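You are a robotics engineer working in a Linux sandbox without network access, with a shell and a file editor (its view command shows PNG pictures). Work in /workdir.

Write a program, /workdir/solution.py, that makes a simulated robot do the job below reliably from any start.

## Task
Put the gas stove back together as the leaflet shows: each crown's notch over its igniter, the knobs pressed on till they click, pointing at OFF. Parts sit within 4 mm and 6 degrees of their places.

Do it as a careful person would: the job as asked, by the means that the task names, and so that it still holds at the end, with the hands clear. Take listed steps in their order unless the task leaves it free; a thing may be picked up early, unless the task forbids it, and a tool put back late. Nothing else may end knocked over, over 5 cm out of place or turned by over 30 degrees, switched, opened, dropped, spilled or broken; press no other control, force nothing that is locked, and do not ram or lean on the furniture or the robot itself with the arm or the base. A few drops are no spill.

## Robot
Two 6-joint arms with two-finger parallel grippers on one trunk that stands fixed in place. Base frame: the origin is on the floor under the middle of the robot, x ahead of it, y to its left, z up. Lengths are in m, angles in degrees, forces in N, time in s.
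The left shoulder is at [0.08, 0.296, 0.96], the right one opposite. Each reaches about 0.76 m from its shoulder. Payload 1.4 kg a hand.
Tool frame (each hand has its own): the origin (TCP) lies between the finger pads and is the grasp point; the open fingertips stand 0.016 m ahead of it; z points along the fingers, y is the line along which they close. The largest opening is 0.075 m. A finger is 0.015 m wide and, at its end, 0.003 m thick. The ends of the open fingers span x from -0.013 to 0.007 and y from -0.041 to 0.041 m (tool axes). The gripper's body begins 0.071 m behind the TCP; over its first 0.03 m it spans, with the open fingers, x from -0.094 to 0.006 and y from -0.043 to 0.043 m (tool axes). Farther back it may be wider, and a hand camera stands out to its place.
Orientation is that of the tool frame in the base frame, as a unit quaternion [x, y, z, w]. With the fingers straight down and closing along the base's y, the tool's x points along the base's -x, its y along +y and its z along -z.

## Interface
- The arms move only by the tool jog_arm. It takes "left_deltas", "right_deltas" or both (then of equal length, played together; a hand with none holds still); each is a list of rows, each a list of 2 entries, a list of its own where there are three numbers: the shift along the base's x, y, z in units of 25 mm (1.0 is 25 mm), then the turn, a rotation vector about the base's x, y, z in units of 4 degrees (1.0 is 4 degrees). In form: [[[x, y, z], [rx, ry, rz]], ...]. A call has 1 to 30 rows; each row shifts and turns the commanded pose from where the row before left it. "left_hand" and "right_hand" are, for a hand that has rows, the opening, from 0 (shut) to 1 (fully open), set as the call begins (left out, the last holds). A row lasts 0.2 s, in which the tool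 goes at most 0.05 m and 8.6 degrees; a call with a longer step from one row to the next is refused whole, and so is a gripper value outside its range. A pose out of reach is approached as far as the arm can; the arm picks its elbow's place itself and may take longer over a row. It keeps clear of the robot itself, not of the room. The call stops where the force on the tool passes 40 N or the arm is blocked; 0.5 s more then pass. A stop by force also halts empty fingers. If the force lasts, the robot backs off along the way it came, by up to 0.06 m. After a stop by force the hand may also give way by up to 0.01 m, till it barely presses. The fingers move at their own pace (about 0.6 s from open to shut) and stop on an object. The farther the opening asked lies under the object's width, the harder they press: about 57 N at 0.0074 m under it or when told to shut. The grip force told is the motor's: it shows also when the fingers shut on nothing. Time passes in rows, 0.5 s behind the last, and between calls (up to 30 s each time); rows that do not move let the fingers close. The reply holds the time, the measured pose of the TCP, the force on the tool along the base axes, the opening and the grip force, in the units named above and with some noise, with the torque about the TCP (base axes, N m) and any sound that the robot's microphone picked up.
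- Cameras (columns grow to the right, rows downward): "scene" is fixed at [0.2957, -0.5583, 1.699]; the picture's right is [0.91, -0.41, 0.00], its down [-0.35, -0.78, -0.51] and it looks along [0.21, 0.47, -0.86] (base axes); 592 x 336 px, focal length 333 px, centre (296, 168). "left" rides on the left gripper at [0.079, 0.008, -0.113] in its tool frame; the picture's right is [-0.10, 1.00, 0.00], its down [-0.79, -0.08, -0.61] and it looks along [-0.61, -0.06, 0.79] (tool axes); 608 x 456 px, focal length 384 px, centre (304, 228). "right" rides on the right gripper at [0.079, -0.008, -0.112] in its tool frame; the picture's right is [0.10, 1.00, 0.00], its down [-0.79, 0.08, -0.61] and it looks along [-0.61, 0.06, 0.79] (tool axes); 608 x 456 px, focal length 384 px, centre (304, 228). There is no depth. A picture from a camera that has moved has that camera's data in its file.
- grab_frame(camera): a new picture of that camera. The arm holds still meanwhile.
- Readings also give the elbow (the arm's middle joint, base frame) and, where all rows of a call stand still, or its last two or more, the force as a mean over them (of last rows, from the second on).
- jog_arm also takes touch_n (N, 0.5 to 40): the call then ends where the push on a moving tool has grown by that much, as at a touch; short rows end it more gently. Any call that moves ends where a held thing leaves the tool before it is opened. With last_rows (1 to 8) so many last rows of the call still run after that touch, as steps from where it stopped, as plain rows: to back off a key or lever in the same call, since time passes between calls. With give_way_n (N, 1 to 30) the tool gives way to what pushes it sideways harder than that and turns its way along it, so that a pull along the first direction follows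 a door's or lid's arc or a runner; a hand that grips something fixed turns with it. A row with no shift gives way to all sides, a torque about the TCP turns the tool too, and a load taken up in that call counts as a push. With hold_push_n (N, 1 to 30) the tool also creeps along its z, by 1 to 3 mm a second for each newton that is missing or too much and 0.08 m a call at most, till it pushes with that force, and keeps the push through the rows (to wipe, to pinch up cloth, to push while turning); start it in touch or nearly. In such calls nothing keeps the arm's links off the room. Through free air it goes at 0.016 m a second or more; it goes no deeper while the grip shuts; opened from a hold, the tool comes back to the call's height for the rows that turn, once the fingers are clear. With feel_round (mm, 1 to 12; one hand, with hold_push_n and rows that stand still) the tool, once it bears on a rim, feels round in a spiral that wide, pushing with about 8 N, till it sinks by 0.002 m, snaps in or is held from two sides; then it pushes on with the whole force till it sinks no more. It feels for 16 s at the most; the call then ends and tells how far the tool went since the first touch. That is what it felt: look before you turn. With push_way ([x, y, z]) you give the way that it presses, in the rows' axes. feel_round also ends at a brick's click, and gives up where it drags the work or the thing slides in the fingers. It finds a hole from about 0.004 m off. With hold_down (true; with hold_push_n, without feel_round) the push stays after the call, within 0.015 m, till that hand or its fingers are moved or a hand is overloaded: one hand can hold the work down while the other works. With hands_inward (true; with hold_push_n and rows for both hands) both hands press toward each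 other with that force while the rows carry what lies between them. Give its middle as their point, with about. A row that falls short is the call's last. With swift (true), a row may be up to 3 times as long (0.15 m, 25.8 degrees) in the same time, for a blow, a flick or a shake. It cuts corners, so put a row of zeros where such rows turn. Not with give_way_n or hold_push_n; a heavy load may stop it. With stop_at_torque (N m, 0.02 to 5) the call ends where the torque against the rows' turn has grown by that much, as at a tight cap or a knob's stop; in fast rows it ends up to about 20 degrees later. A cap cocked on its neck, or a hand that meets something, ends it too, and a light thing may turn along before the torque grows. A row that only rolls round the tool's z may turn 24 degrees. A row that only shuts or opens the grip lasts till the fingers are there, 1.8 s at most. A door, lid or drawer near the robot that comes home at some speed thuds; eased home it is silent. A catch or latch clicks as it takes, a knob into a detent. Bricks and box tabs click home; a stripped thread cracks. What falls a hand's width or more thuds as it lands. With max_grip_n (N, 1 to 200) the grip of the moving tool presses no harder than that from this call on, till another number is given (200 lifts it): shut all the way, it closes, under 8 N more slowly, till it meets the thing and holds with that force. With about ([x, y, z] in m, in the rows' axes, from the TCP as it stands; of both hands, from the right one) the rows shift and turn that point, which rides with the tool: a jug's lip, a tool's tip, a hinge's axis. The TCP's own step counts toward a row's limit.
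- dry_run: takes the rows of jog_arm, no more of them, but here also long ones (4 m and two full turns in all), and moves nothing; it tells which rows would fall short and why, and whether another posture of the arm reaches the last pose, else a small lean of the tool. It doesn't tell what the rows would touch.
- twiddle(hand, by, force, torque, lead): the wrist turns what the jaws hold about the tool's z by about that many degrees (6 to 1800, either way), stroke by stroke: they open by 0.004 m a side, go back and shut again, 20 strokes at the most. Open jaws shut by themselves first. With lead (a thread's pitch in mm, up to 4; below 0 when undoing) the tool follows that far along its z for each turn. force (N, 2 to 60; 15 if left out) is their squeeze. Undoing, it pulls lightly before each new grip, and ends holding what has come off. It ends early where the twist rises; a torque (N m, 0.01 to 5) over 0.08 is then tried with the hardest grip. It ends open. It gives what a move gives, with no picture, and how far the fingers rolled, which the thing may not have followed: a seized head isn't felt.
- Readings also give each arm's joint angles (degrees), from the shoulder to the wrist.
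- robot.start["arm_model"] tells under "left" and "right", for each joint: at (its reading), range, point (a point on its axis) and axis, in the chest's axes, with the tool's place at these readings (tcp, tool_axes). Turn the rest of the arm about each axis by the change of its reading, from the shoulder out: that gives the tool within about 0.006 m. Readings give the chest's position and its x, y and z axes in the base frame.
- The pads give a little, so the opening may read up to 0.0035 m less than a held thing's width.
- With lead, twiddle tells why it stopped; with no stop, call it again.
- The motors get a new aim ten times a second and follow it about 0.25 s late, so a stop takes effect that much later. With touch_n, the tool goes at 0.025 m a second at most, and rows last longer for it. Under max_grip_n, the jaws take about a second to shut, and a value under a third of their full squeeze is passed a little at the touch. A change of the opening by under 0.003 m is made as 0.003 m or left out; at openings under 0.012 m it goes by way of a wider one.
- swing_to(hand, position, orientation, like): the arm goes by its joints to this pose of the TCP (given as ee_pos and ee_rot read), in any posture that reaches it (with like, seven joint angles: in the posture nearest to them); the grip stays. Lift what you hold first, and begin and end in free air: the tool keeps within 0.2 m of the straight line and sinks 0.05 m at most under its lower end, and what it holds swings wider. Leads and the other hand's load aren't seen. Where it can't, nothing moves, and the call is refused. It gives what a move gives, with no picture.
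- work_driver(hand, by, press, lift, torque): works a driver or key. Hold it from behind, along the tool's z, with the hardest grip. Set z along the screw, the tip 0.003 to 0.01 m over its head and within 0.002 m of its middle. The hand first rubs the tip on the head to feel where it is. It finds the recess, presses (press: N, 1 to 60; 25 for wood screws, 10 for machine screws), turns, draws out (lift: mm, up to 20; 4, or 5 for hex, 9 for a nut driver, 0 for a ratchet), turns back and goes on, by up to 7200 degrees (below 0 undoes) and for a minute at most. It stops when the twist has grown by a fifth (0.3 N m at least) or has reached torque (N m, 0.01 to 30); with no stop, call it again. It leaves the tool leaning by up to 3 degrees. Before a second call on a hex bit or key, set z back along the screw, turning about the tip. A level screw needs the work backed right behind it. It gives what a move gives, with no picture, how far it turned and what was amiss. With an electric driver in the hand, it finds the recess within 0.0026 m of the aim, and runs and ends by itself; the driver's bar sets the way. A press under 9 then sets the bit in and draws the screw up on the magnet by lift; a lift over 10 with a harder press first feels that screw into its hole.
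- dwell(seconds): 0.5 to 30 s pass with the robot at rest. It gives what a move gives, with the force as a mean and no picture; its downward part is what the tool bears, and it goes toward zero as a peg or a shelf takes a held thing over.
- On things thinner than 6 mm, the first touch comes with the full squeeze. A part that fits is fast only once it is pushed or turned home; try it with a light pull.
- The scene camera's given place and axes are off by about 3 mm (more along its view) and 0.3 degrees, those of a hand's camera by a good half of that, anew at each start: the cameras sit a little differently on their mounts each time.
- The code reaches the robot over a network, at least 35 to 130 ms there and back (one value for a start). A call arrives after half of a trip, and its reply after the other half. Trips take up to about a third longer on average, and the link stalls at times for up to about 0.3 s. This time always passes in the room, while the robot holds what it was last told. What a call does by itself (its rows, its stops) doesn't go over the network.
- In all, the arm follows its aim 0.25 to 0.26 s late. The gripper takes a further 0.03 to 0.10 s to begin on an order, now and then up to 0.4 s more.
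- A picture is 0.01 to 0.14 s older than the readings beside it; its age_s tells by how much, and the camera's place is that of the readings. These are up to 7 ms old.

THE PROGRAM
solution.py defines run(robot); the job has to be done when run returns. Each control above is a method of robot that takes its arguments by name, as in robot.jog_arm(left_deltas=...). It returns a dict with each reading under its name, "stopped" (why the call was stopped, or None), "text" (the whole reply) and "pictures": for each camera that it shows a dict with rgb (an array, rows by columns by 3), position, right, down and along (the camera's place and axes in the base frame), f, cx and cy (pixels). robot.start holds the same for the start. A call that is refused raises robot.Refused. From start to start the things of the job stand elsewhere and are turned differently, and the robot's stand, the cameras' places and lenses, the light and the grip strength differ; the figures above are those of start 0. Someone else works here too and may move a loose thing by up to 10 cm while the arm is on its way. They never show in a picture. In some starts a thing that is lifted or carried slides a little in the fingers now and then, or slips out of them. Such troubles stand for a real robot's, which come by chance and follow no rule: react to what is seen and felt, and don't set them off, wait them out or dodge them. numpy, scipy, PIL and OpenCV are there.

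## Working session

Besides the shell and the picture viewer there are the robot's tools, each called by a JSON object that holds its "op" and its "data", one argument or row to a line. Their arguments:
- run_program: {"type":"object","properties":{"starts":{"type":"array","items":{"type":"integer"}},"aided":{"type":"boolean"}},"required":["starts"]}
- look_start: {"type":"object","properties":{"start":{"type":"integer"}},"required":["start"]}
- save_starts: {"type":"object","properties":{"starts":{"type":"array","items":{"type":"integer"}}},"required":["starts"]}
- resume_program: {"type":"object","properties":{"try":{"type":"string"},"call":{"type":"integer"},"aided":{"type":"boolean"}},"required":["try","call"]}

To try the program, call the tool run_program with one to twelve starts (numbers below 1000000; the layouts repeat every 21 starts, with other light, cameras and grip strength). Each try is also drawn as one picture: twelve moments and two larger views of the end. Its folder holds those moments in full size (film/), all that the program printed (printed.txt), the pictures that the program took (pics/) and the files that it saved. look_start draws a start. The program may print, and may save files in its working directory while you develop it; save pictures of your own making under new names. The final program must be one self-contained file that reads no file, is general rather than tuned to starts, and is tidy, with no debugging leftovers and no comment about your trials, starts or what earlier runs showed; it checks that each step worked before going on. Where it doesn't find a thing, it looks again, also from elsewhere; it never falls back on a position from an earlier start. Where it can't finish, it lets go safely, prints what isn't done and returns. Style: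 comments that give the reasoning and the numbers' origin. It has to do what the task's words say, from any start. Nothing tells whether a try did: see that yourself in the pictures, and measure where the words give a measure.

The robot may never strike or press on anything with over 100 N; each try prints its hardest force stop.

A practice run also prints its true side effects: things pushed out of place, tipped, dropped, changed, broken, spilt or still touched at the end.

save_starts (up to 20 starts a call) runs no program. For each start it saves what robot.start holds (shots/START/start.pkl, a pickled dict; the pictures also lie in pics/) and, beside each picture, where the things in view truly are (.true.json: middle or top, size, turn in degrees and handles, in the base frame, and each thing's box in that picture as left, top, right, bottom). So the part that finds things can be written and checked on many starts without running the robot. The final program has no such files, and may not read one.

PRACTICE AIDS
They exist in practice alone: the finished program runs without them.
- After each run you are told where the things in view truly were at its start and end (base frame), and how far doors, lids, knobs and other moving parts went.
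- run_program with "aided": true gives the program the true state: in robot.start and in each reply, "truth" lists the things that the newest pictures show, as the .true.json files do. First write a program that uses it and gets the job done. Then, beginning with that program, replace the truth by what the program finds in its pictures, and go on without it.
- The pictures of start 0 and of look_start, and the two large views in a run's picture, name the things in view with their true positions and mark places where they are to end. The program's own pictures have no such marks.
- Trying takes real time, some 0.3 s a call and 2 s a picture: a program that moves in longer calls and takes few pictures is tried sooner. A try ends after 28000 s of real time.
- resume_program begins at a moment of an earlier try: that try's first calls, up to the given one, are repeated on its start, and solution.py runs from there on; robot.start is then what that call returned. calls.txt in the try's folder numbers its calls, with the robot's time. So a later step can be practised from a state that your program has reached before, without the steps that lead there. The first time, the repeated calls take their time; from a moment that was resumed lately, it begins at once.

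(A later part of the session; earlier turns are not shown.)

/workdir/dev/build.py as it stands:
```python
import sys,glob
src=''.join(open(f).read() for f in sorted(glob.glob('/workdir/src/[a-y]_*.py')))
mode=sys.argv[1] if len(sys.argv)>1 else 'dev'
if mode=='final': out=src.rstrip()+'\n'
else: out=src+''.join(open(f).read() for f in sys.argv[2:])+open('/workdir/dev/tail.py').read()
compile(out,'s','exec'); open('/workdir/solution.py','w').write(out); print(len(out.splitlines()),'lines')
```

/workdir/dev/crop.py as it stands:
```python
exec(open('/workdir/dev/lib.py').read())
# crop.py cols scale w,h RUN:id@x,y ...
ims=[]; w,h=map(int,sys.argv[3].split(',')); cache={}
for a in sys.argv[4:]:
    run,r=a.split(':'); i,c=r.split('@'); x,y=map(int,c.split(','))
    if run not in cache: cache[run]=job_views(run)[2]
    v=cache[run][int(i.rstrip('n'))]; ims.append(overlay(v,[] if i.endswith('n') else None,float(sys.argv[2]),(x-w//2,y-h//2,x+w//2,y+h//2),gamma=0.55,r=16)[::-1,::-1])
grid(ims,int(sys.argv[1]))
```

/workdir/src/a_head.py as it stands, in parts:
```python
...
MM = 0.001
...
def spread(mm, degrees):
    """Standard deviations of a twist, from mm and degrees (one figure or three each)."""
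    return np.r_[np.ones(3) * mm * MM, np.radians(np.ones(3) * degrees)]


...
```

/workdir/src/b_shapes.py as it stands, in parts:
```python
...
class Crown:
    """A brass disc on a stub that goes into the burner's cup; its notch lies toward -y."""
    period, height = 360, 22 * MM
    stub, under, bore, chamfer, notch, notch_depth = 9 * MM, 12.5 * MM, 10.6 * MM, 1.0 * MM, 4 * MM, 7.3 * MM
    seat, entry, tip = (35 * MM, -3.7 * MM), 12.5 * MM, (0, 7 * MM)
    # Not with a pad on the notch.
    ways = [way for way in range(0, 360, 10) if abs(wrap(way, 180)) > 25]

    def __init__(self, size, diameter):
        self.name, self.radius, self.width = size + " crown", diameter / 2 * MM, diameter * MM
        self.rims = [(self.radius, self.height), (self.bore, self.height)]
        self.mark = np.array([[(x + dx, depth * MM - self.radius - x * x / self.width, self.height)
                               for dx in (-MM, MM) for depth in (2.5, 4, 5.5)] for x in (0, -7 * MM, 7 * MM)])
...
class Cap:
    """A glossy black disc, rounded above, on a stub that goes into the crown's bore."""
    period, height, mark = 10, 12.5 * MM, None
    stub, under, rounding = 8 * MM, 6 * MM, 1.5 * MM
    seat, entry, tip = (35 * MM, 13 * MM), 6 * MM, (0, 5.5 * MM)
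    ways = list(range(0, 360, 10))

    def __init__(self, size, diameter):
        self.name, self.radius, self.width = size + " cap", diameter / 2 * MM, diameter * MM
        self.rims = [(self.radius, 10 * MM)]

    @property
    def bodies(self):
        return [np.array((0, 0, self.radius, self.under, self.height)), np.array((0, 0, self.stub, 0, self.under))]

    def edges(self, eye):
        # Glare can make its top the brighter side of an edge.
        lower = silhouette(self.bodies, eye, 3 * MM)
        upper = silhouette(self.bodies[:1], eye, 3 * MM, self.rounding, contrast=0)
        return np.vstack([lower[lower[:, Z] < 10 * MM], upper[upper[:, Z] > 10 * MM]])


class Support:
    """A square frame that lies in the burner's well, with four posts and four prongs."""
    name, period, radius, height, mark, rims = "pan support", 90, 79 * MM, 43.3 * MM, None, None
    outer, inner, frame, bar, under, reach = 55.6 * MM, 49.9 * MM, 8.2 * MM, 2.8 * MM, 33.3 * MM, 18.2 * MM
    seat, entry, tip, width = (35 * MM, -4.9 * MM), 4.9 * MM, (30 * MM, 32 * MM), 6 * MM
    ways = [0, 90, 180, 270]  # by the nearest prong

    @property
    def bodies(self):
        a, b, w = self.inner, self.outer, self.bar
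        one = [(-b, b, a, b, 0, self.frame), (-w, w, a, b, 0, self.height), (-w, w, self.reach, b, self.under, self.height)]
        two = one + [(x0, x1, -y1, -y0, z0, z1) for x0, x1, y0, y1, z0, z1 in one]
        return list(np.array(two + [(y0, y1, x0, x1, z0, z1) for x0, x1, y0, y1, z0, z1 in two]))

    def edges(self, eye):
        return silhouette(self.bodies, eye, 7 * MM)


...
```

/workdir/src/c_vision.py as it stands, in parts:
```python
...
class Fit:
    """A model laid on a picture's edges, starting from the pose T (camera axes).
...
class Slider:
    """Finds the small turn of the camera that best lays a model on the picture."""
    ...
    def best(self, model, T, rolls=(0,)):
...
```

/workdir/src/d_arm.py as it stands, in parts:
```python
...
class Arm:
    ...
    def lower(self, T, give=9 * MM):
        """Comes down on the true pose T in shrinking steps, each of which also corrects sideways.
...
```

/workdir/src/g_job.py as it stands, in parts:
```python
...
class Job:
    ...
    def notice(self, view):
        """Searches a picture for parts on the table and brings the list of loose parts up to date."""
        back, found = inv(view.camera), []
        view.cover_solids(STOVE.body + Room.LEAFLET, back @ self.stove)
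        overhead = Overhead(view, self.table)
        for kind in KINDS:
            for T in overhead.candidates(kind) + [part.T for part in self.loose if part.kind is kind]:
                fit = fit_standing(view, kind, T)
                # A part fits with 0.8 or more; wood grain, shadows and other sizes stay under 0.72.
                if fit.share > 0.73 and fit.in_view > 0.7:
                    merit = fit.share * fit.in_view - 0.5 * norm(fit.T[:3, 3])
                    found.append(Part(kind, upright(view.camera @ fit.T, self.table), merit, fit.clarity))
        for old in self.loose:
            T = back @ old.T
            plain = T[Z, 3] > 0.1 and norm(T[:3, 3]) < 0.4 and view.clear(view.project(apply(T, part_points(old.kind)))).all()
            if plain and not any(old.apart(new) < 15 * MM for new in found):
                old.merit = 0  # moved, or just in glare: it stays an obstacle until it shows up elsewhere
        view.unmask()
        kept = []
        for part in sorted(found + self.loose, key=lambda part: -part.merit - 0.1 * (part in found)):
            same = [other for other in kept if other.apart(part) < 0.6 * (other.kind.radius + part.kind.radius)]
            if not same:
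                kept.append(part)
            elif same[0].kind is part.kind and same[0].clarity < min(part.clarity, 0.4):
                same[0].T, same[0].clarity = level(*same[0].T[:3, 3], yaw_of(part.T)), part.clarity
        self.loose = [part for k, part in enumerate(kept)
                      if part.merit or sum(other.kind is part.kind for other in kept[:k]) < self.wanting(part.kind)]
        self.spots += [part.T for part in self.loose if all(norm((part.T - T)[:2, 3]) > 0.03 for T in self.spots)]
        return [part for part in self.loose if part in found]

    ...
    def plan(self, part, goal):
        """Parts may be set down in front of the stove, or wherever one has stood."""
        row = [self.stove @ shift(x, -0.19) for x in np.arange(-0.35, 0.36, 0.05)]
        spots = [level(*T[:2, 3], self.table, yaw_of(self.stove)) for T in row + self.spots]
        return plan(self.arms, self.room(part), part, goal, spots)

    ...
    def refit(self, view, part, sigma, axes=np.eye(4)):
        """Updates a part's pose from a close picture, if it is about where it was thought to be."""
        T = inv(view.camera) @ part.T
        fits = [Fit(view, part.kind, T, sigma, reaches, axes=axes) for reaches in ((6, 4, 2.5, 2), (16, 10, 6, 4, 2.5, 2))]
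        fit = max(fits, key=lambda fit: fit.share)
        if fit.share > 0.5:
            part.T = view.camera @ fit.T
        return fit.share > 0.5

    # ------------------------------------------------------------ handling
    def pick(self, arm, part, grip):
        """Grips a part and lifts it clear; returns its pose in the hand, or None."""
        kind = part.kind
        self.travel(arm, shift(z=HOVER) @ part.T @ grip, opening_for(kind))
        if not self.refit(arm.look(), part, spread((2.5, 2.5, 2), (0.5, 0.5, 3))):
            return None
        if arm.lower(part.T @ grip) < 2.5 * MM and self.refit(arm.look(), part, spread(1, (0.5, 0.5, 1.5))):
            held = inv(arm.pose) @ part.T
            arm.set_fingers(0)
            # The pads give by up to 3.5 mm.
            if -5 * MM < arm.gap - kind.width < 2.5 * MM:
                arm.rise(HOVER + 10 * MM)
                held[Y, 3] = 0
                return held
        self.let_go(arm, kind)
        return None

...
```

View /workdir/dev/s.png

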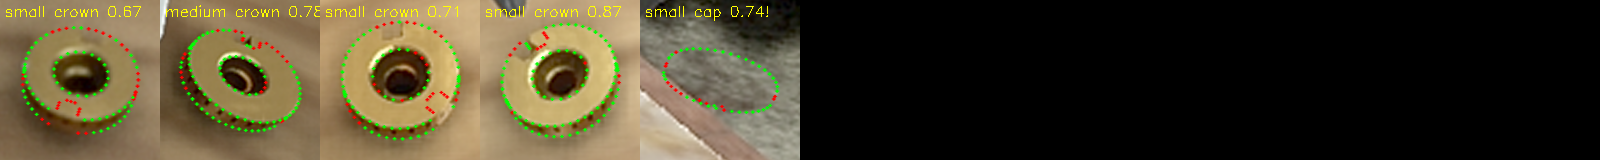

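```bash
cd /workdir; python3 - <<'E'
p='src/b_shapes.py'; s=open(p).read()
s=s.replace("9 * MM, 12.5 * MM, 10.6 * MM, 1.0 * MM, 4 * MM, 7.3 * MM","9 * MM, 12.1 * MM, 10.7 * MM, 1.0 * MM, 4.1 * MM, 7.3 * MM")
s=s.replace("seat, entry, tip = (35 * MM, -3.7 * MM), 12.5 * MM, (0, 7 * MM)","seat, entry, tip = (35 * MM, -3.2 * MM), 12 * MM, (0, 7 * MM)")
s=s.replace("period, height, mark = 10, 12.5 * MM, None","period, height, mark = 10, 12 * MM, None").replace("8 * MM, 6 * MM, 1.5 * MM","8.5 * MM, 6 * MM, 1.8 * MM")
s=s.replace("lower[lower[:, Z] < 10 * MM], upper[upper[:, Z] > 10 * MM]","lower[lower[:, Z] < 9.5 * MM], upper[upper[:, Z] > 9.5 * MM]").replace("(35 * MM, 13 * MM), 6 * MM","(35 * MM, 12.8 * MM), 6 * MM")
s=s.replace("55.6 * MM, 49.9 * MM, 8.2 * MM, 2.8 * MM, 33.3 * MM, 18.2 * MM","55.6 * MM, 50.2 * MM, 8.3 * MM, 2.9 * MM, 33.1 * MM, 18.2 * MM")
open(p,'w').write(s)
p='src/g_job.py'; s=open(p).read()
s=s.replace('''        fits = [Fit(view, part.kind, T, sigma, reaches, axes=axes) for reaches in ((6, 4, 2.5, 2), (16, 10, 6, 4, 2.5, 2))]
        fit = max(fits, key=lambda fit: fit.share)
        if fit.share > 0.5:
            part.T = view.camera @ fit.T
        return fit.share > 0.5
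''','''        fits = [Fit(view, part.kind, T, sigma, (6, 4, 2.5, 2), start, axes) for start in (T, Slider(view, 30).best(part.kind, T)[1])]
        fit = max(fits, key=lambda fit: fit.share)
        if fit.share > 0.42:
            part.T = view.camera @ fit.T
        return fit.share > 0.42
''')
s=s.replace("spread((2.5, 2.5, 2), (0.5, 0.5, 3))","spread((3.5, 3.5, 3), (0.5, 0.5, 3))")
s=s.replace("stay under 0.72.\n                if fit.share > 0.73","stay under 0.65.\n                if fit.share > 0.69")
s=s.replace("        self.spots += [part.T for part in self.loose if all(norm((part.T - T)[:2, 3]) > 0.03 for T in self.spots)]\n","")
s=s.replace("for T in row + self.spots]","for T in row + self.spots + [part.T]]")
s=s.replace("                held[Y, 3] = 0\n","                self.spots.append(part.T)\n                held[Y, 3] = 0\n")
open(p,'w').write(s)
E
python3 dev/build.py dev dev/x3.py dev/trace.py
```

```text
1362 lines
```

{"op": "run_program", "data": {
  "starts": [18],
  "aided": true
}}

```text
start 18: the program ran to its end; ended at 385 s after 183 calls; force stops 0; side effects: none; picture: runs/012_start18/film.png
truly, at the start (base frame, m): gas stove middle [0.57, -0.047, 0.776], turned -92.0 degrees; large burner crown middle [0.358, 0.022, 0.751], turned -54.0 degrees; large burner cap middle [0.342, -0.079, 0.746], turned -113.0 degrees; square pan support middle [0.634, 0.363, 0.762], turned -18.0 degrees; small burner crown middle [0.424, -0.378, 0.751], turned 0.0 degrees; small burner cap middle [0.477, -0.316, 0.746], turned -96.0 degrees; square pan support middle [0.463, 0.307, 0.762], turned 131.0 degrees; medium burner crown middle [0.326, -0.274, 0.751], turned 6.0 degrees; medium burner cap middle [0.391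, -0.176, 0.746], turned -110.0 degrees; square pan support middle [0.641, -0.383, 0.762], turned -152.0 degrees; control knob middle [0.339, 0.102, 0.751], turned -2.0 degrees; control knob middle [0.274, -0.159, 0.751], turned 138.0 degrees; control knob middle [0.316, 0.195, 0.751], turned 149.0 degrees
truly, at the end (base frame, m): gas stove middle [0.57, -0.047, 0.776], turned -92.0 degrees; large burner crown middle [0.358, 0.022, 0.751], turned -54.0 degrees; large burner cap middle [0.342, -0.079, 0.746], turned -113.0 degrees; square pan support middle [0.634, 0.363, 0.762], turned -18.0 degrees; small burner crown middle [0.424, -0.378, 0.751], turned 0.0 degrees; small burner cap middle [0.477, -0.316, 0.746], turned -96.0 degrees; square pan support middle [0.463, 0.307, 0.762], turned 131.0 degrees; medium burner crown middle [0.326, -0.274, 0.751], turned 6.0 degrees; medium burner cap middle [0.391, -0.176, 0.746], turned -110.0 degrees; square pan support middle [0.641, -0.383, 0.762], turned -152.0 degrees; control knob middle [0.476, -0.178, 0.812], turned -92.0 degrees; control knob middle [0.487, 0.092, 0.812], turned -92.0 degrees; control knob middle [0.493, -0.038, 0.817], turned -88.0 degrees
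```

```bash
cd /workdir; tail -n +2 runs/012_start18/trace.txt | cut -c1-260 | sed 's/ in tool//'
```

```text
[46] == mount knob 0
[49] pick left lean 20 (277.4 -162.1 744.0 | 0.0 0.0 138.3) clarity 2.90 q [-63.  62.  58.  53.  19.  67.]
[53]   refit True 0.79 (-2.9 1.4 6.5 | 0.1 0.1 -2.5) 
[58]   lower -0.1 calls 5 (-1.1 -1.0 -0.1 | 0.1 0.2 -0.2) F [ 1.7 -1.9  1.3]
[59]   refit True 0.76 (-0.8 -1.0 -0.4 | 0.2 -0.0 -0.5) 
[61] picked (-0.0 -2.6 -0.3 | 0.1 0.1 -0.3) gap 0.0121
[62]   refit True 0.75 (1.6 1.1 0.2 | 1.4 -0.8 -0.0) 
[65]   refit True 0.87 (-1.6 1.4 -0.3 | 0.2 1.2 -0.0) 
[65]   stove 0.81 232 (-1.1 0.5 -0.2 | -0.0 0.1 0.1)
[73]   lower -0.2 calls 8 (-0.1 -0.1 1.3 | -0.2 0.3 -0.0) F [-1.7  0.1 -0.6]
[74]   refit True 0.81 (-0.2 0.4 -0.1 | 0.5 0.0 -0.1) 
[74]   stove 0.81 205 (-0.3 0.3 -0.4 | -0.1 0.2 0.1)
[78]   lower 12.9 calls 4 (-0.0 0.8 15.3 | 0.1 -0.2 0.0) F [-6.4  3.9 -0.5]
[78]    at (-0.9 0.0 13.3 | 0.2 0.1 0.0) F [-6.4  3.9 -0.5] [0.0, -0.09, 0.0] None []
[79]   refit True 0.74 (0.6 0.3 0.2 | 0.4 -0.6 0.2) 
[79] dq [ 0.    0.32  0.19  0.09 -0.02  0.  ]
[80]    at (-0.3 -0.8 10.0 | 0.1 -0.6 0.3) F [-1.3  1.1  0.8] [-0.04, -0.04, -0.01] None []
[81]    at (0.5 -1.3 4.2 | -0.4 -0.6 0.3) F [-0.4 -0.4  1.3] [-0.01, 0.07, -0.04] None []
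[82]    at (0.3 -1.4 1.9 | -0.4 -0.5 0.4) F [-1.7 -0.5  2.1] [-0.03, -0.03, -0.02] None []
[83]    at (-0.0 -1.3 1.4 | -0.5 -0.4 0.3) F [-0.7 -0.1  3.9] [-0.05, -0.11, 0.0] None []
[84]    at (-0.4 -1.5 1.2 | -0.4 -0.4 0.4) F [ 0.8 -0.4  6.9] [-0.02, -0.08, 0.01] None []
[85]    at (-0.8 -1.6 0.8 | -0.5 -0.4 0.3) F [-0.4  0.3  8.5] [0.01, -0.19, 0.0] None []
[86]    at (-0.9 -1.7 0.6 | -0.5 -0.4 0.3) F [-0.7 -0.2  9.1] [-0.02, -0.19, -0.01] None []
[87]    at (-0.7 -1.5 0.1 | -0.5 -0.2 0.2) F [ 1.2 -0.9 12. ] [-0.05, -0.16, 0.01] None []
[88]    at (-0.6 -1.8 -0.2 | -0.6 -0.1 0.2) F [-1.3  0.3 13.2] [-0.03, -0.23, 0.0] None []
[89]    at (-1.2 -2.2 -0.4 | -0.8 -0.1 0.2) F [-0.2  0.1 15.1] [0.03, -0.21, 0.04] None []
[90]    at (-0.9 -2.5 -1.4 | -0.7 0.0 0.1) F [ 0.3  0.4 16.7] [-0.14, -0.5, 0.07] None [('heard', 'snap')]
[91]    at (-1.2 -2.6 -1.7 | -0.6 0.1 0.1) F [ 0.   0.4 18.9] [-0.08, -0.52, 0.02] None []
[92]    at (-1.2 -3.0 -1.9 | -0.7 0.2 0.2) F [-1.8 -0.2 21.1] [-0.2, -0.69, 0.02] None []
[93]    at (-1.8 -4.0 -2.7 | -0.8 0.3 0.3) F [-2.6 -0.7 22.6] [-0.14, -0.78, 0.02] None []
[94]    at (-2.4 -5.2 -3.6 | -1.1 0.6 0.2) F [-3.3  0.4 23.9] [-0.15, -0.84, 0.05] None []
[95]    at (-2.7 -5.7 -4.3 | -1.0 0.7 0.2) F [-1.1 -1.7 26.1] [-0.12, -0.62, 0.03] None []
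[97]    at (-0.1 -0.7 1.0 | -0.1 -0.2 0.3) F [-2.7  0.3 -4.3] [0.01, -0.46, 0.02] None []
[98]   refit True 0.85 (-0.3 -0.0 0.3 | 0.4 0.3 -0.0) 
[102] == mount knob 2
[104] pick right lean 10 (345.8 96.8 744.0 | 0.0 0.0 -4.4) clarity 2.33 q [ 55.  60.  61.  50.  -5. -30.]
[108]   refit True 0.90 (3.6 1.0 4.3 | 0.2 -0.1 -0.5) 
[113]   lower -0.5 calls 5 (0.1 0.1 -0.5 | 0.1 -0.0 -0.1) F [ 5.7  8.  -1.5]
[114]   refit True 0.78 (1.3 -0.9 -0.7 | 0.1 0.0 -0.2) 
[116] picked (-0.0 -1.0 -0.2 | 0.0 0.0 -0.1) gap 0.0122
[117]   refit True 0.80 (0.7 2.5 1.3 | 1.8 -0.6 0.0) 
[120]   refit True 0.94 (-0.7 -1.0 -1.7 | 0.3 0.8 -0.1) 
[120]   stove 0.80 230 (0.8 0.4 0.0 | 0.0 -0.1 -0.0)
[126]   lower -0.2 calls 6 (-0.8 -1.2 1.1 | -0.2 0.3 -0.3) F [-9.6 -2.7 -0.3]
[127]   refit True 0.90 (-0.7 0.6 -0.2 | 1.5 0.4 0.1) 
[127]   stove 0.77 186 (0.7 0.4 -0.6 | 0.0 -0.1 0.1)
[134]   lower 4.2 calls 7 (-0.4 0.9 5.7 | 0.3 0.2 0.0) F [-2.6 -1.5  0.1]
[134]    at (-1.0 -0.6 3.7 | -0.2 0.3 0.0) F [-2.6 -1.5  0.1] [0.05, 0.02, -0.01] None []
[135]   refit True 0.87 (0.6 -0.5 -0.3 | 0.3 -0.6 0.1) 
[136]    at (-0.7 -0.7 1.0 | 0.3 -0.3 0.1) F [ 2.5  0.9 11.4] [-0.09, 0.0, -0.04] None []
[137]    at (-0.7 -0.8 1.0 | 0.3 -0.3 0.1) F [ 2.7  0.9 12.1] [-0.06, 0.03, -0.02] None []
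[138]    at (-0.7 -1.5 -1.1 | 0.7 -0.0 0.2) F [-4.2 -0.8 21.1] [-0.15, 0.17, -0.08] None [('heard', 'snap')]
[139]    at (-0.8 -1.5 -1.1 | 0.7 -0.0 0.2) F [-3.4 -1.1 20.9] [-0.13, 0.18, -0.06] None []
[140]    at (-0.4 -1.4 -3.7 | 0.5 -0.1 0.2) F [-5.6 -1.1 30.3] [-0.16, 0.04, -0.05] None []
[141]    at (-0.4 -1.4 -3.7 | 0.5 -0.1 0.2) F [-5.5 -1.8 29.9] [-0.17, 0.06, -0.07] None []
[142]   refit True 0.81 (-0.5 0.3 0.1 | 0.6 0.5 -0.0) 
[146] == mount knob 1
[149] pick left lean 25 (324.4 191.8 744.0 | 0.0 0.0 148.3) clarity 2.73 q [-16.  25. 126.  36.  24. 107.]
[151]   refit True 0.78 (0.3 -1.2 -1.3 | 0.1 -0.0 -0.6) 
[156]   lower -0.6 calls 5 (0.5 -0.7 -0.6 | -0.2 -0.1 -0.2) F [ 0.8  0.1 -0.4]
[157]   refit True 0.76 (-0.3 -0.1 -0.5 | -0.0 0.1 -0.0) 
[159] picked (-0.0 -0.5 0.1 | -0.1 -0.1 0.1) gap 0.0121
[160]   refit True 0.74 (1.7 1.0 -0.6 | 0.3 -1.2 0.1) 
[163]   refit True 0.89 (-1.8 1.5 -0.4 | -0.1 1.5 0.1) 
[163]   stove 0.79 291 (1.3 1.1 2.2 | 0.1 -0.2 0.1)
[168]   lower -0.3 calls 5 (0.1 -0.2 -0.3 | -0.1 0.0 0.0) F [ 1.7 -1.5  0.3]
[169]   refit True 0.87 (-0.1 0.3 0.0 | 0.4 -0.0 0.0) 
[169]   stove 0.79 277 (0.3 1.6 2.4 | 0.1 -0.2 0.2)
[173]   lower 13.1 calls 4 (-0.1 0.7 14.4 | 0.2 -0.1 -0.0) F [-3.1  2.5 -0.5]
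[173]    at (-0.7 -0.1 12.4 | 0.1 0.2 -0.0) F [-3.1  2.5 -0.5] [0.03, -0.01, 0.02] None []
[174]   refit True 0.81 (0.0 -0.1 -0.3 | 0.0 -0.1 -0.0) 
[175]    at (1.4 2.1 9.9 | 4.7 -2.4 -1.3) F [-3.8  1.7  9.6] [0.08, -0.1, 0.05] None [('the left tool went since the first touch', [-0.0003, -0.0001, 0.0001])]
[176]    at (1.4 2.2 10.0 | 4.7 -2.4 -1.3) F [-2.3  0.2 10. ] [0.11, -0.04, 0.06] None []
[177]   refit True 0.87 (0.5 0.1 0.1 | -0.0 -0.3 -0.2) 
```

```bash
cd /workdir; python3 dev/crop.py 4 4 110,110 012_start18:62n@305,175 012_start18:65@305,175 012_start18:117n@305,175 012_start18:120@305,175 012_start18:160@305,175 012_start18:163n@305,165 012_start18:174n@305,165 012_start18:177n@305,165 012_start18:102n@305,135 012_start18:146n@305,135 012_start18:181n@305,135 012_start18:98n@305,175
```

```text
(no output)
```

```bash
cd /workdir; ls; ls src dev runs; wc -l src/*.py; cat src/a_head.py src/b_shapes.py
```

```text
dev
pics
runs
shots
solution.py
src
start0
dev:
G.pkl
ba0.py
body.py
build.py
crop.py
fing.py
fits.pkl
kin.py
lay.png
lay.py
lib.py
ov.py
ov.txt
ov0.png
ov18.png
ov9.png
p1.py
p1a.txt
p1b.txt
rect.npy
s.png
s2.png
sCap.png
sCrown.png
sKnob.png
sSupport.png
sh2.py
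sheet.py
show.py
steps.py
stiff.py
t1.py
t2.py
t3.py
t4.py
t5.py
t6.py
t7.py
tail.py
trace.py
u1.py
u10.py
u11.py
u12.py
u13.py
u14.py
u2.py
u3.py
u4.py
u5.py
u6.py
u7.py
u8.py
u9.py
v0.py
x1.py
x1d.py
x2.py
x3.py
xlib.py

runs:
002_start1
004_start0
005_start0
006_start0
006_start1
006_start8
007_start0
007_start1
007_start8
008_start0
008_start1
008_start8
009_start11
009_start14
009_start17
009_start2
009_start3
009_start5
010_start17
010_start4
011_start18
012_start18

src:
a_head.py
b_shapes.py
c_vision.py
d_arm.py
e_world.py
f_plan.py
g_job.py
   82 src/a_head.py
  271 src/b_shapes.py
  265 src/c_vision.py
  170 src/d_arm.py
   50 src/e_world.py
  138 src/f_plan.py
  290 src/g_job.py
 1266 total
"""Puts a three-burner gas stove together: crowns, caps, pan supports, knobs."""
import cv2
import numpy as np
from numpy.linalg import inv, norm
from scipy.ndimage import gaussian_filter1d
from scipy.optimize import least_squares
from scipy.spatial.transform import Rotation

MM = 0.001
X, Y, Z = 0, 1, 2


# ---------------------------------------------------------------- poses (4 x 4)

def shift(x=0.0, y=0.0, z=0.0):
    """A pure shift; arrays give a stack of poses."""
    t = np.stack(np.broadcast_arrays(x, y, z), -1)
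    T = np.tile(np.eye(4), t.shape[:-1] + (1, 1))
    T[..., :3, 3] = t
    return T


def turn(axis, degrees):
    """A pure turn about X, Y or Z; an array gives a stack of poses."""
    a = np.radians(degrees)
    T = np.tile(np.eye(4), np.shape(a) + (1, 1))
    i, j = (axis + 1) % 3, (axis + 2) % 3
    T[..., i, i] = T[..., j, j] = np.cos(a)
    T[..., j, i], T[..., i, j] = np.sin(a), -np.sin(a)
    return T


def pose(rotation, position):
    T = np.eye(4)
    T[:3, :3], T[:3, 3] = rotation.as_matrix(), position
    return T


def from_twist(v):
    """The pose of a shift (m) and a rotation vector (rad)."""
    return pose(Rotation.from_rotvec(v[3:]), v[:3])


def to_twist(T):
    return np.concatenate([T[..., :3, 3], Rotation.from_matrix(T[..., :3, :3]).as_rotvec()], -1)


def adjoint(T):
    """Carries a twist from the axes of T into the axes that T is given in."""
    R = T[:3, :3]
    return np.block([[R, np.cross(T[:3, 3], R.T).T], [np.zeros((3, 3)), R]])


def spread(mm, degrees):
    """Standard deviations of a twist, from mm and degrees (one figure or three each)."""
    return np.r_[np.ones(3) * mm * MM, np.radians(np.ones(3) * degrees)]


def apply(T, points):
    return np.asarray(points) @ T[:3, :3].T + T[:3, 3]


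def unit(v):
    return v / (norm(v, axis=-1, keepdims=True) + 1e-12)


def wrap(degrees, period=360):
    return (degrees + period / 2) % period - period / 2


def yaw_of(T):
    return np.degrees(np.arctan2(T[1, 0] - T[0, 1], T[0, 0] + T[1, 1]))


def tilt_of(T):
    return np.degrees(np.arccos(np.clip(T[2, 2], -1, 1)))


def level(x, y, z, yaw):
    return shift(x, y, z) @ turn(Z, yaw)


# ---------------------------------------------------------------- shapes
#
# A solid is a box (x0, x1, y0, y1, z0, z1) or an upright cylinder (x, y, r, z0, z1).
# An edge sample is a row: point (3), tangent (3), contrast. Contrast +1 says that it is
# brighter to the right of the tangent as the camera sees it, -1 darker, 0 just different.

def solids(*in_mm):
    return [np.array(s, float) * MM for s in in_mm]


def corners(s):
    """Points whose hull is the solid."""
    if len(s) == 5:
        return np.vstack([ring(*s[:3], z, 16, 0)[:, :3] for z in s[3:]])
    return np.array([(x, y, z) for x in s[:2] for y in s[2:4] for z in s[4:]])


def line(a, b, count, contrast, trim=0.1):
    a, b = np.array(a, float), np.array(b, float)
    along = np.linspace(trim, 1 - trim, count + 2)[1:-1, None]
    return np.c_[a + (b - a) * along, np.tile(unit(b - a), (count, 1)), np.full(count, contrast)]


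def ring(x, y, r, z, count, contrast):
    a = (np.arange(count) + 0.5) * 2 * np.pi / count
    c, s = np.cos(a), np.sin(a)
    return np.c_[x + r * c, y + r * s, np.full(count, z), -s, c, 0 * a, np.full(count, contrast)]


def rectangle(x0, x1, y0, y1):
    """Its sides as pairs of corners, anticlockwise."""
    points = np.array([(x0, y0), (x1, y0), (x1, y1), (x0, y1)])
    return list(zip(points, np.roll(points, -1, 0)))


def rightward(edges, eye):
    """Unit vectors square to the line of sight, to the right of each tangent."""
    return unit(np.cross(edges[:, :3] - eye, edges[:, 3:6]))


def hidden(points, eye, bodies, margin=0.0):
    """Which of the points have one of the solids between them and the eye."""
    ray = eye - points
    ray = np.where(np.abs(ray) < 1e-9, 1e-9, ray)
    result = np.zeros(len(points), bool)
    for s in bodies:
        if len(s) == 5:
            off = points[:, :2] - s[:2]
            a, b = (ray[:, :2] ** 2).sum(1), (off * ray[:, :2]).sum(1)
            half = np.sqrt(np.maximum(b * b - a * ((off ** 2).sum(1) - (s[2] + margin) ** 2), 0))
            first = np.c_[(-b - half) / a, (s[3] - margin - points[:, 2]) / ray[:, 2]]
            last = np.c_[(-b + half) / a, (s[4] + margin - points[:, 2]) / ray[:, 2]]
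        else:
            first, last = (s[0::2] - margin - points) / ray, (s[1::2] + margin - points) / ray
        enter, leave = np.minimum(first, last).max(1), np.maximum(first, last).min(1)
        result |= np.minimum(leave, 1) > np.maximum(enter, 0) + 1e-6
    return result


def contour(s, eye, step):
    """The outline of one solid as seen from the eye, with the outside to the right."""
    if len(s) == 5:
        x, y, r, z0, z1 = s
        rim = ring(x, y, r, z1, max(12, int(2 * np.pi * r / step)), 1)
        near = ((eye[:2] - rim[:, :2]) * (rim[:, :2] - s[:2])).sum(1) > 0
        rim[:, 2] = np.where(near, z0 if eye[2] > z0 else z1, z1 if eye[2] > z1 else z0)
        pieces, middle = [rim], np.array([x, y, (z0 + z1) / 2])
        toward = eye[:2] - s[:2]
        if norm(toward) > 1.2 * r:
            for side in (1, -1):
                a = np.arctan2(toward[1], toward[0]) + side * np.arccos(r / norm(toward))
                foot = s[:2] + r * np.array([np.cos(a), np.sin(a)])
                pieces.append(line((*foot, z0), (*foot, z1), int(1.5 * (z1 - z0) / step), 1))
    else:
        limits = s.reshape(3, 2)
        pieces, middle = [], limits.mean(1)
        facing = np.c_[eye < limits[:, 0], eye > limits[:, 1]]
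        for k, m, n in np.ndindex(3, 2, 2):
            i, j = (k + 1) % 3, (k + 2) % 3
            if facing[i, m] != facing[j, n]:
                ends = np.empty((2, 3))
                ends[:, k], ends[:, i], ends[:, j] = limits[k], limits[i, m], limits[j, n]
                pieces.append(line(*ends, max(1, int(np.ptp(limits[k]) / step)), 1, 0.03))
    edges = np.vstack(pieces)
    edges[((edges[:, :3] - middle) * rightward(edges, eye)).sum(1) < 0, 3:6] *= -1
    return edges


def silhouette(bodies, eye, step, rounding=0.0, contrast=1):
    """The outline of the solids together, their edges rounded by that radius."""
    cores = [s + rounding * np.array((0, 0, -1, 1, -1) if len(s) == 5 else (1, -1) * 3) for s in bodies]
    edges = np.vstack([contour(s, eye, step) for s in cores])
    out = rightward(edges, eye)
    edges[:, :3] += rounding * out
    edges[:, 6] = contrast
    # Keep a sample only where the background shows 1.5 mm beside it.
    return edges[~hidden(2 * (edges[:, :3] + 1.5 * MM * out) - eye, eye, bodies)]


# The parts' sizes are measured from close-ups. Every origin lies under the part's middle.
#   bodies    the solids it is made of
#   rims      circles (radius, height) that give it away in a picture
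#   mark      points on its top that show which way it is turned, and points on both sides of them
#   period    the turn after which it looks the same (the planner's step, if it is round)
#   seat      y and z of its origin on the stove, entry: how far above that it can first touch
#   ways      headings of the hand (about the part's z, from its x) from which it can be gripped
#   tip       where the fingertips go: how far short of its middle, and how high
#   width     what lies between the fingers then

class Crown:
    """A brass disc on a stub that goes into the burner's cup; its notch lies toward -y."""
    period, height = 360, 22 * MM
    stub, under, bore, chamfer, notch, notch_depth = 9 * MM, 12.1 * MM, 10.7 * MM, 1.0 * MM, 4.1 * MM, 7.3 * MM
    seat, entry, tip = (35 * MM, -3.2 * MM), 12 * MM, (0, 7 * MM)
    # Not with a pad on the notch.
    ways = [way for way in range(0, 360, 10) if abs(wrap(way, 180)) > 25]

    def __init__(self, size, diameter):
        self.name, self.radius, self.width = size + " crown", diameter / 2 * MM, diameter * MM
        self.rims = [(self.radius, self.height), (self.bore, self.height)]
        self.mark = np.array([[(x + dx, depth * MM - self.radius - x * x / self.width, self.height)
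                               for dx in (-MM, MM) for depth in (2.5, 4, 5.5)] for x in (0, -7 * MM, 7 * MM)])

    @property
    def bodies(self):
        return [np.array((0, 0, self.radius, self.under, self.height)), np.array((0, 0, self.stub, 0, self.under))]

    def edges(self, eye):
        r, top, w, c = self.radius, self.height, self.notch, self.chamfer
        # Brass may be brighter or darker than what lies behind it, so any contrast will do.
        rim = ring(0, 0, r, top, 48, 0)
        rim = rim[((eye[:2] - rim[:, :2]) * rim[:, :2]).sum(1) > 0]
        outer = np.vstack([silhouette(self.bodies, eye, 3 * MM, contrast=0), rim])
        outer = outer[(np.abs(outer[:, X]) > w + MM) | (outer[:, Y] > 0) | (outer[:, Z] < self.under - MM)]
        # The dark of the bore ends at the chamfer's foot, or at its brim where that hides the foot.
        foot, brim = ring(0, 0, self.bore, top - c, 20, 1), ring(0, 0, self.bore + c, top, 20, 1)
        sight = eye - foot[:, :3]
        covered = norm(foot[:, :2] + sight[:, :2] * c / sight[:, Z:], axis=1) > self.bore + c
        mouth, back = -np.sqrt(r * r - w * w), self.notch_depth - r
        notch = [line((-w, back, top), (w, back, top), 3, 0)] + [line((x, mouth, top), (x, back, top), 3, 0) for x in (-w, w)]
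        notch += [line((x, mouth, top), (x, mouth, self.under), 4, 0) for x in (-w, w) if eye[Y] < -0.6 * norm(eye)]
        return np.vstack([outer, np.where(covered[:, None], brim, foot)] + notch)


class Cap:
    """A glossy black disc, rounded above, on a stub that goes into the crown's bore."""
    period, height, mark = 10, 12 * MM, None
    stub, under, rounding = 8.5 * MM, 6 * MM, 1.8 * MM
    seat, entry, tip = (35 * MM, 12.8 * MM), 6 * MM, (0, 5.5 * MM)
    ways = list(range(0, 360, 10))

    def __init__(self, size, diameter):
        self.name, self.radius, self.width = size + " cap", diameter / 2 * MM, diameter * MM
        self.rims = [(self.radius, 10 * MM)]

    @property
    def bodies(self):
        return [np.array((0, 0, self.radius, self.under, self.height)), np.array((0, 0, self.stub, 0, self.under))]

    def edges(self, eye):
        # Glare can make its top the brighter side of an edge.
        lower = silhouette(self.bodies, eye, 3 * MM)
        upper = silhouette(self.bodies[:1], eye, 3 * MM, self.rounding, contrast=0)
        return np.vstack([lower[lower[:, Z] < 9.5 * MM], upper[upper[:, Z] > 9.5 * MM]])


class Support:
    """A square frame that lies in the burner's well, with four posts and four prongs."""
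    name, period, radius, height, mark, rims = "pan support", 90, 79 * MM, 43.3 * MM, None, None
    outer, inner, frame, bar, under, reach = 55.6 * MM, 50.2 * MM, 8.3 * MM, 2.9 * MM, 33.1 * MM, 18.2 * MM
    seat, entry, tip, width = (35 * MM, -4.9 * MM), 4.9 * MM, (30 * MM, 32 * MM), 6 * MM
    ways = [0, 90, 180, 270]  # by the nearest prong

    @property
    def bodies(self):
        a, b, w = self.inner, self.outer, self.bar
        one = [(-b, b, a, b, 0, self.frame), (-w, w, a, b, 0, self.height), (-w, w, self.reach, b, self.under, self.height)]
        two = one + [(x0, x1, -y1, -y0, z0, z1) for x0, x1, y0, y1, z0, z1 in one]
        return list(np.array(two + [(y0, y1, x0, x1, z0, z1) for x0, x1, y0, y1, z0, z1 in two]))

    def edges(self, eye):
        return silhouette(self.bodies, eye, 7 * MM)


class Knob:
    """A black skirt with a ridge; the white pointer on the ridge lies toward +y."""
    name, period, radius, height = "knob", 360, 17.8 * MM, 22 * MM
    skirt, half, length, rounding = 6.5 * MM, 5.4 * MM, 16 * MM, 0.8 * MM
    pointer, pointer_from, pointer_to = 1.6 * MM, 0.8 * MM, 14.7 * MM
    rims = [(radius, 3 * MM)]
    mark = np.array([[(x, y, 22) for y in (4, 6, 8, 10, 12)] for x in (0, -3.6, 3.6)]) * MM
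    seat, entry, tip, width = (-75.7 * MM, 3.3 * MM), 10.7 * MM, (0, 9.5 * MM), 11 * MM
    ways = [90, 270]  # by the ridge

    @property
    def bodies(self):
        return [np.array((0, 0, self.radius, 0, self.skirt)),
                np.array((-self.half, self.half, -self.length, self.length, MM, self.height))]

    def edges(self, eye):
        pointer = [line((*a, self.height), (*b, self.height), 1 + int(norm(b - a) / (2.5 * MM)), -1)
                   for a, b in rectangle(-self.pointer, self.pointer, self.pointer_from, self.pointer_to)]
        outline = silhouette(self.bodies, eye, 2.5 * MM, self.rounding)
        outline[outline[:, Z] > self.skirt / 2, 6] = 0  # glossy like the caps
        return np.vstack([outline] + pointer)


# The leaflet puts the burners large, small, medium from the left.
CROWNS = [Crown("large", 58), Crown("small", 44), Crown("medium", 51)]
CAPS = [Cap("large", 57), Cap("small", 43), Cap("medium", 50)]
SUPPORT, KNOB = Support(), Knob()
KINDS = CROWNS + CAPS + [SUPPORT, KNOB]


class Stove:
    """The bare stove; the origin is in the middle of its deck, x to the right, y to the back."""
    columns = np.array([-135, 0, 135]) * MM
    burner_y, spindle_y = 35 * MM, -75.7 * MM
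    well, well_depth = 57.75 * MM, 4.9 * MM
    half_width, half_depth, skirt, height = 209.8 * MM, 110 * MM, 48.7 * MM, 57 * MM
    body = solids((-210, 210, -110, 111, -57, 0))
    cups = solids(*[(x, 35, 14.2, -4.9, 8.7) for x in columns / MM])
    igniters = solids(*[(x, 35 - ahead, 2, -4.9, 16) for x, ahead in zip(columns / MM, (25.7, 19.3, 22.2))])
    collars = solids(*[(x, -75.7, 8.7, 0, 3.25) for x in columns / MM])
    spindles = solids(*[(x, -75.7, 3.2, 3.25, 14) for x in columns / MM])
    # OFF, MAX and MIN round each spindle: middle of the ink (x, y, z) and half size of a window.
    words = np.array([(x + dx, -75.7 + dy, 0.7, a, b) for x in columns / MM for dx, dy, a, b in
                      ((-0.9, 32.45, 14, 7), (-33.85, 0, 11, 6), (-0.4, -25.9, 10, 6))]) * MM

    def edges(self, eye):
        flat = []
        for x in self.columns:
            for a, b in rectangle(x - self.well, x + self.well, self.burner_y - self.well, self.burner_y + self.well):
                # A wall that faces the eye is as white as the deck: the contrast lies at its foot.
                facing = (eye[:2] - a) @ [a[1] - b[1], b[0] - a[0]] > 0
                flat.append(line((*a, 0), (*b, 0), 10 if facing else 16, 1, 0.05))
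                if facing:
                    flat.append(line((*a, -self.well_depth), (*b, -self.well_depth), 10, 1, 0.05))
        for a, b in rectangle(-self.half_width, self.half_width, -self.half_depth, self.half_depth + 0.9 * MM):
            facing = (eye[:2] - a) @ [b[1] - a[1], a[0] - b[0]] > 0
            z = -self.skirt if facing else 0
            flat.append(line((*a, z), (*b, z), int(norm(b - a) / (13 * MM)), -1, 0.03))
        flat = np.vstack(flat)
        flat = flat[~hidden(flat[:, :3], eye, self.cups, 2 * MM)]
        edges = np.vstack([flat] + [contour(s, eye, 3 * MM) for s in self.cups + self.collars])
        return edges[~hidden(edges[:, :3], eye, self.igniters + self.spindles, 1.5 * MM)]


STOVE = Stove()


class Fingers:
    """The fingertips' outline as the hand's own camera sees it (tool axes)."""
    # Ends of the straight stretches, y counted from the pad: pad's back, pad's end, outside twice.
    STRETCHES = np.array([[(-33.7, 0, -25), (-9.8, 0, 10)], [(-4, 0, 14.3), (5, 0, 14.4)],
                          [(7, 3.1, 10), (7, 7.4, -14)], [(7, 11.75, -24), (7, 19.3, -42)]]) * MM

    def __init__(self, gap):
        self.gap = gap

    def edges(self, eye):
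        out = []
        for side in (1, -1):
            place = lambda points: (points + np.array([0, self.gap / 2, 0])) * [1, side, 1]
            edges = np.vstack([line(*place(ends), int(norm(ends[1] - ends[0]) / (2.5 * MM)), 1, 0) for ends in self.STRETCHES])
            inside = place(np.array([-3, 1, -3]) * MM)
            edges[((edges[:, :3] - inside) * rightward(edges, eye)).sum(1) < 0, 3:6] *= -1
            out.append(edges)
        return np.vstack(out)
```

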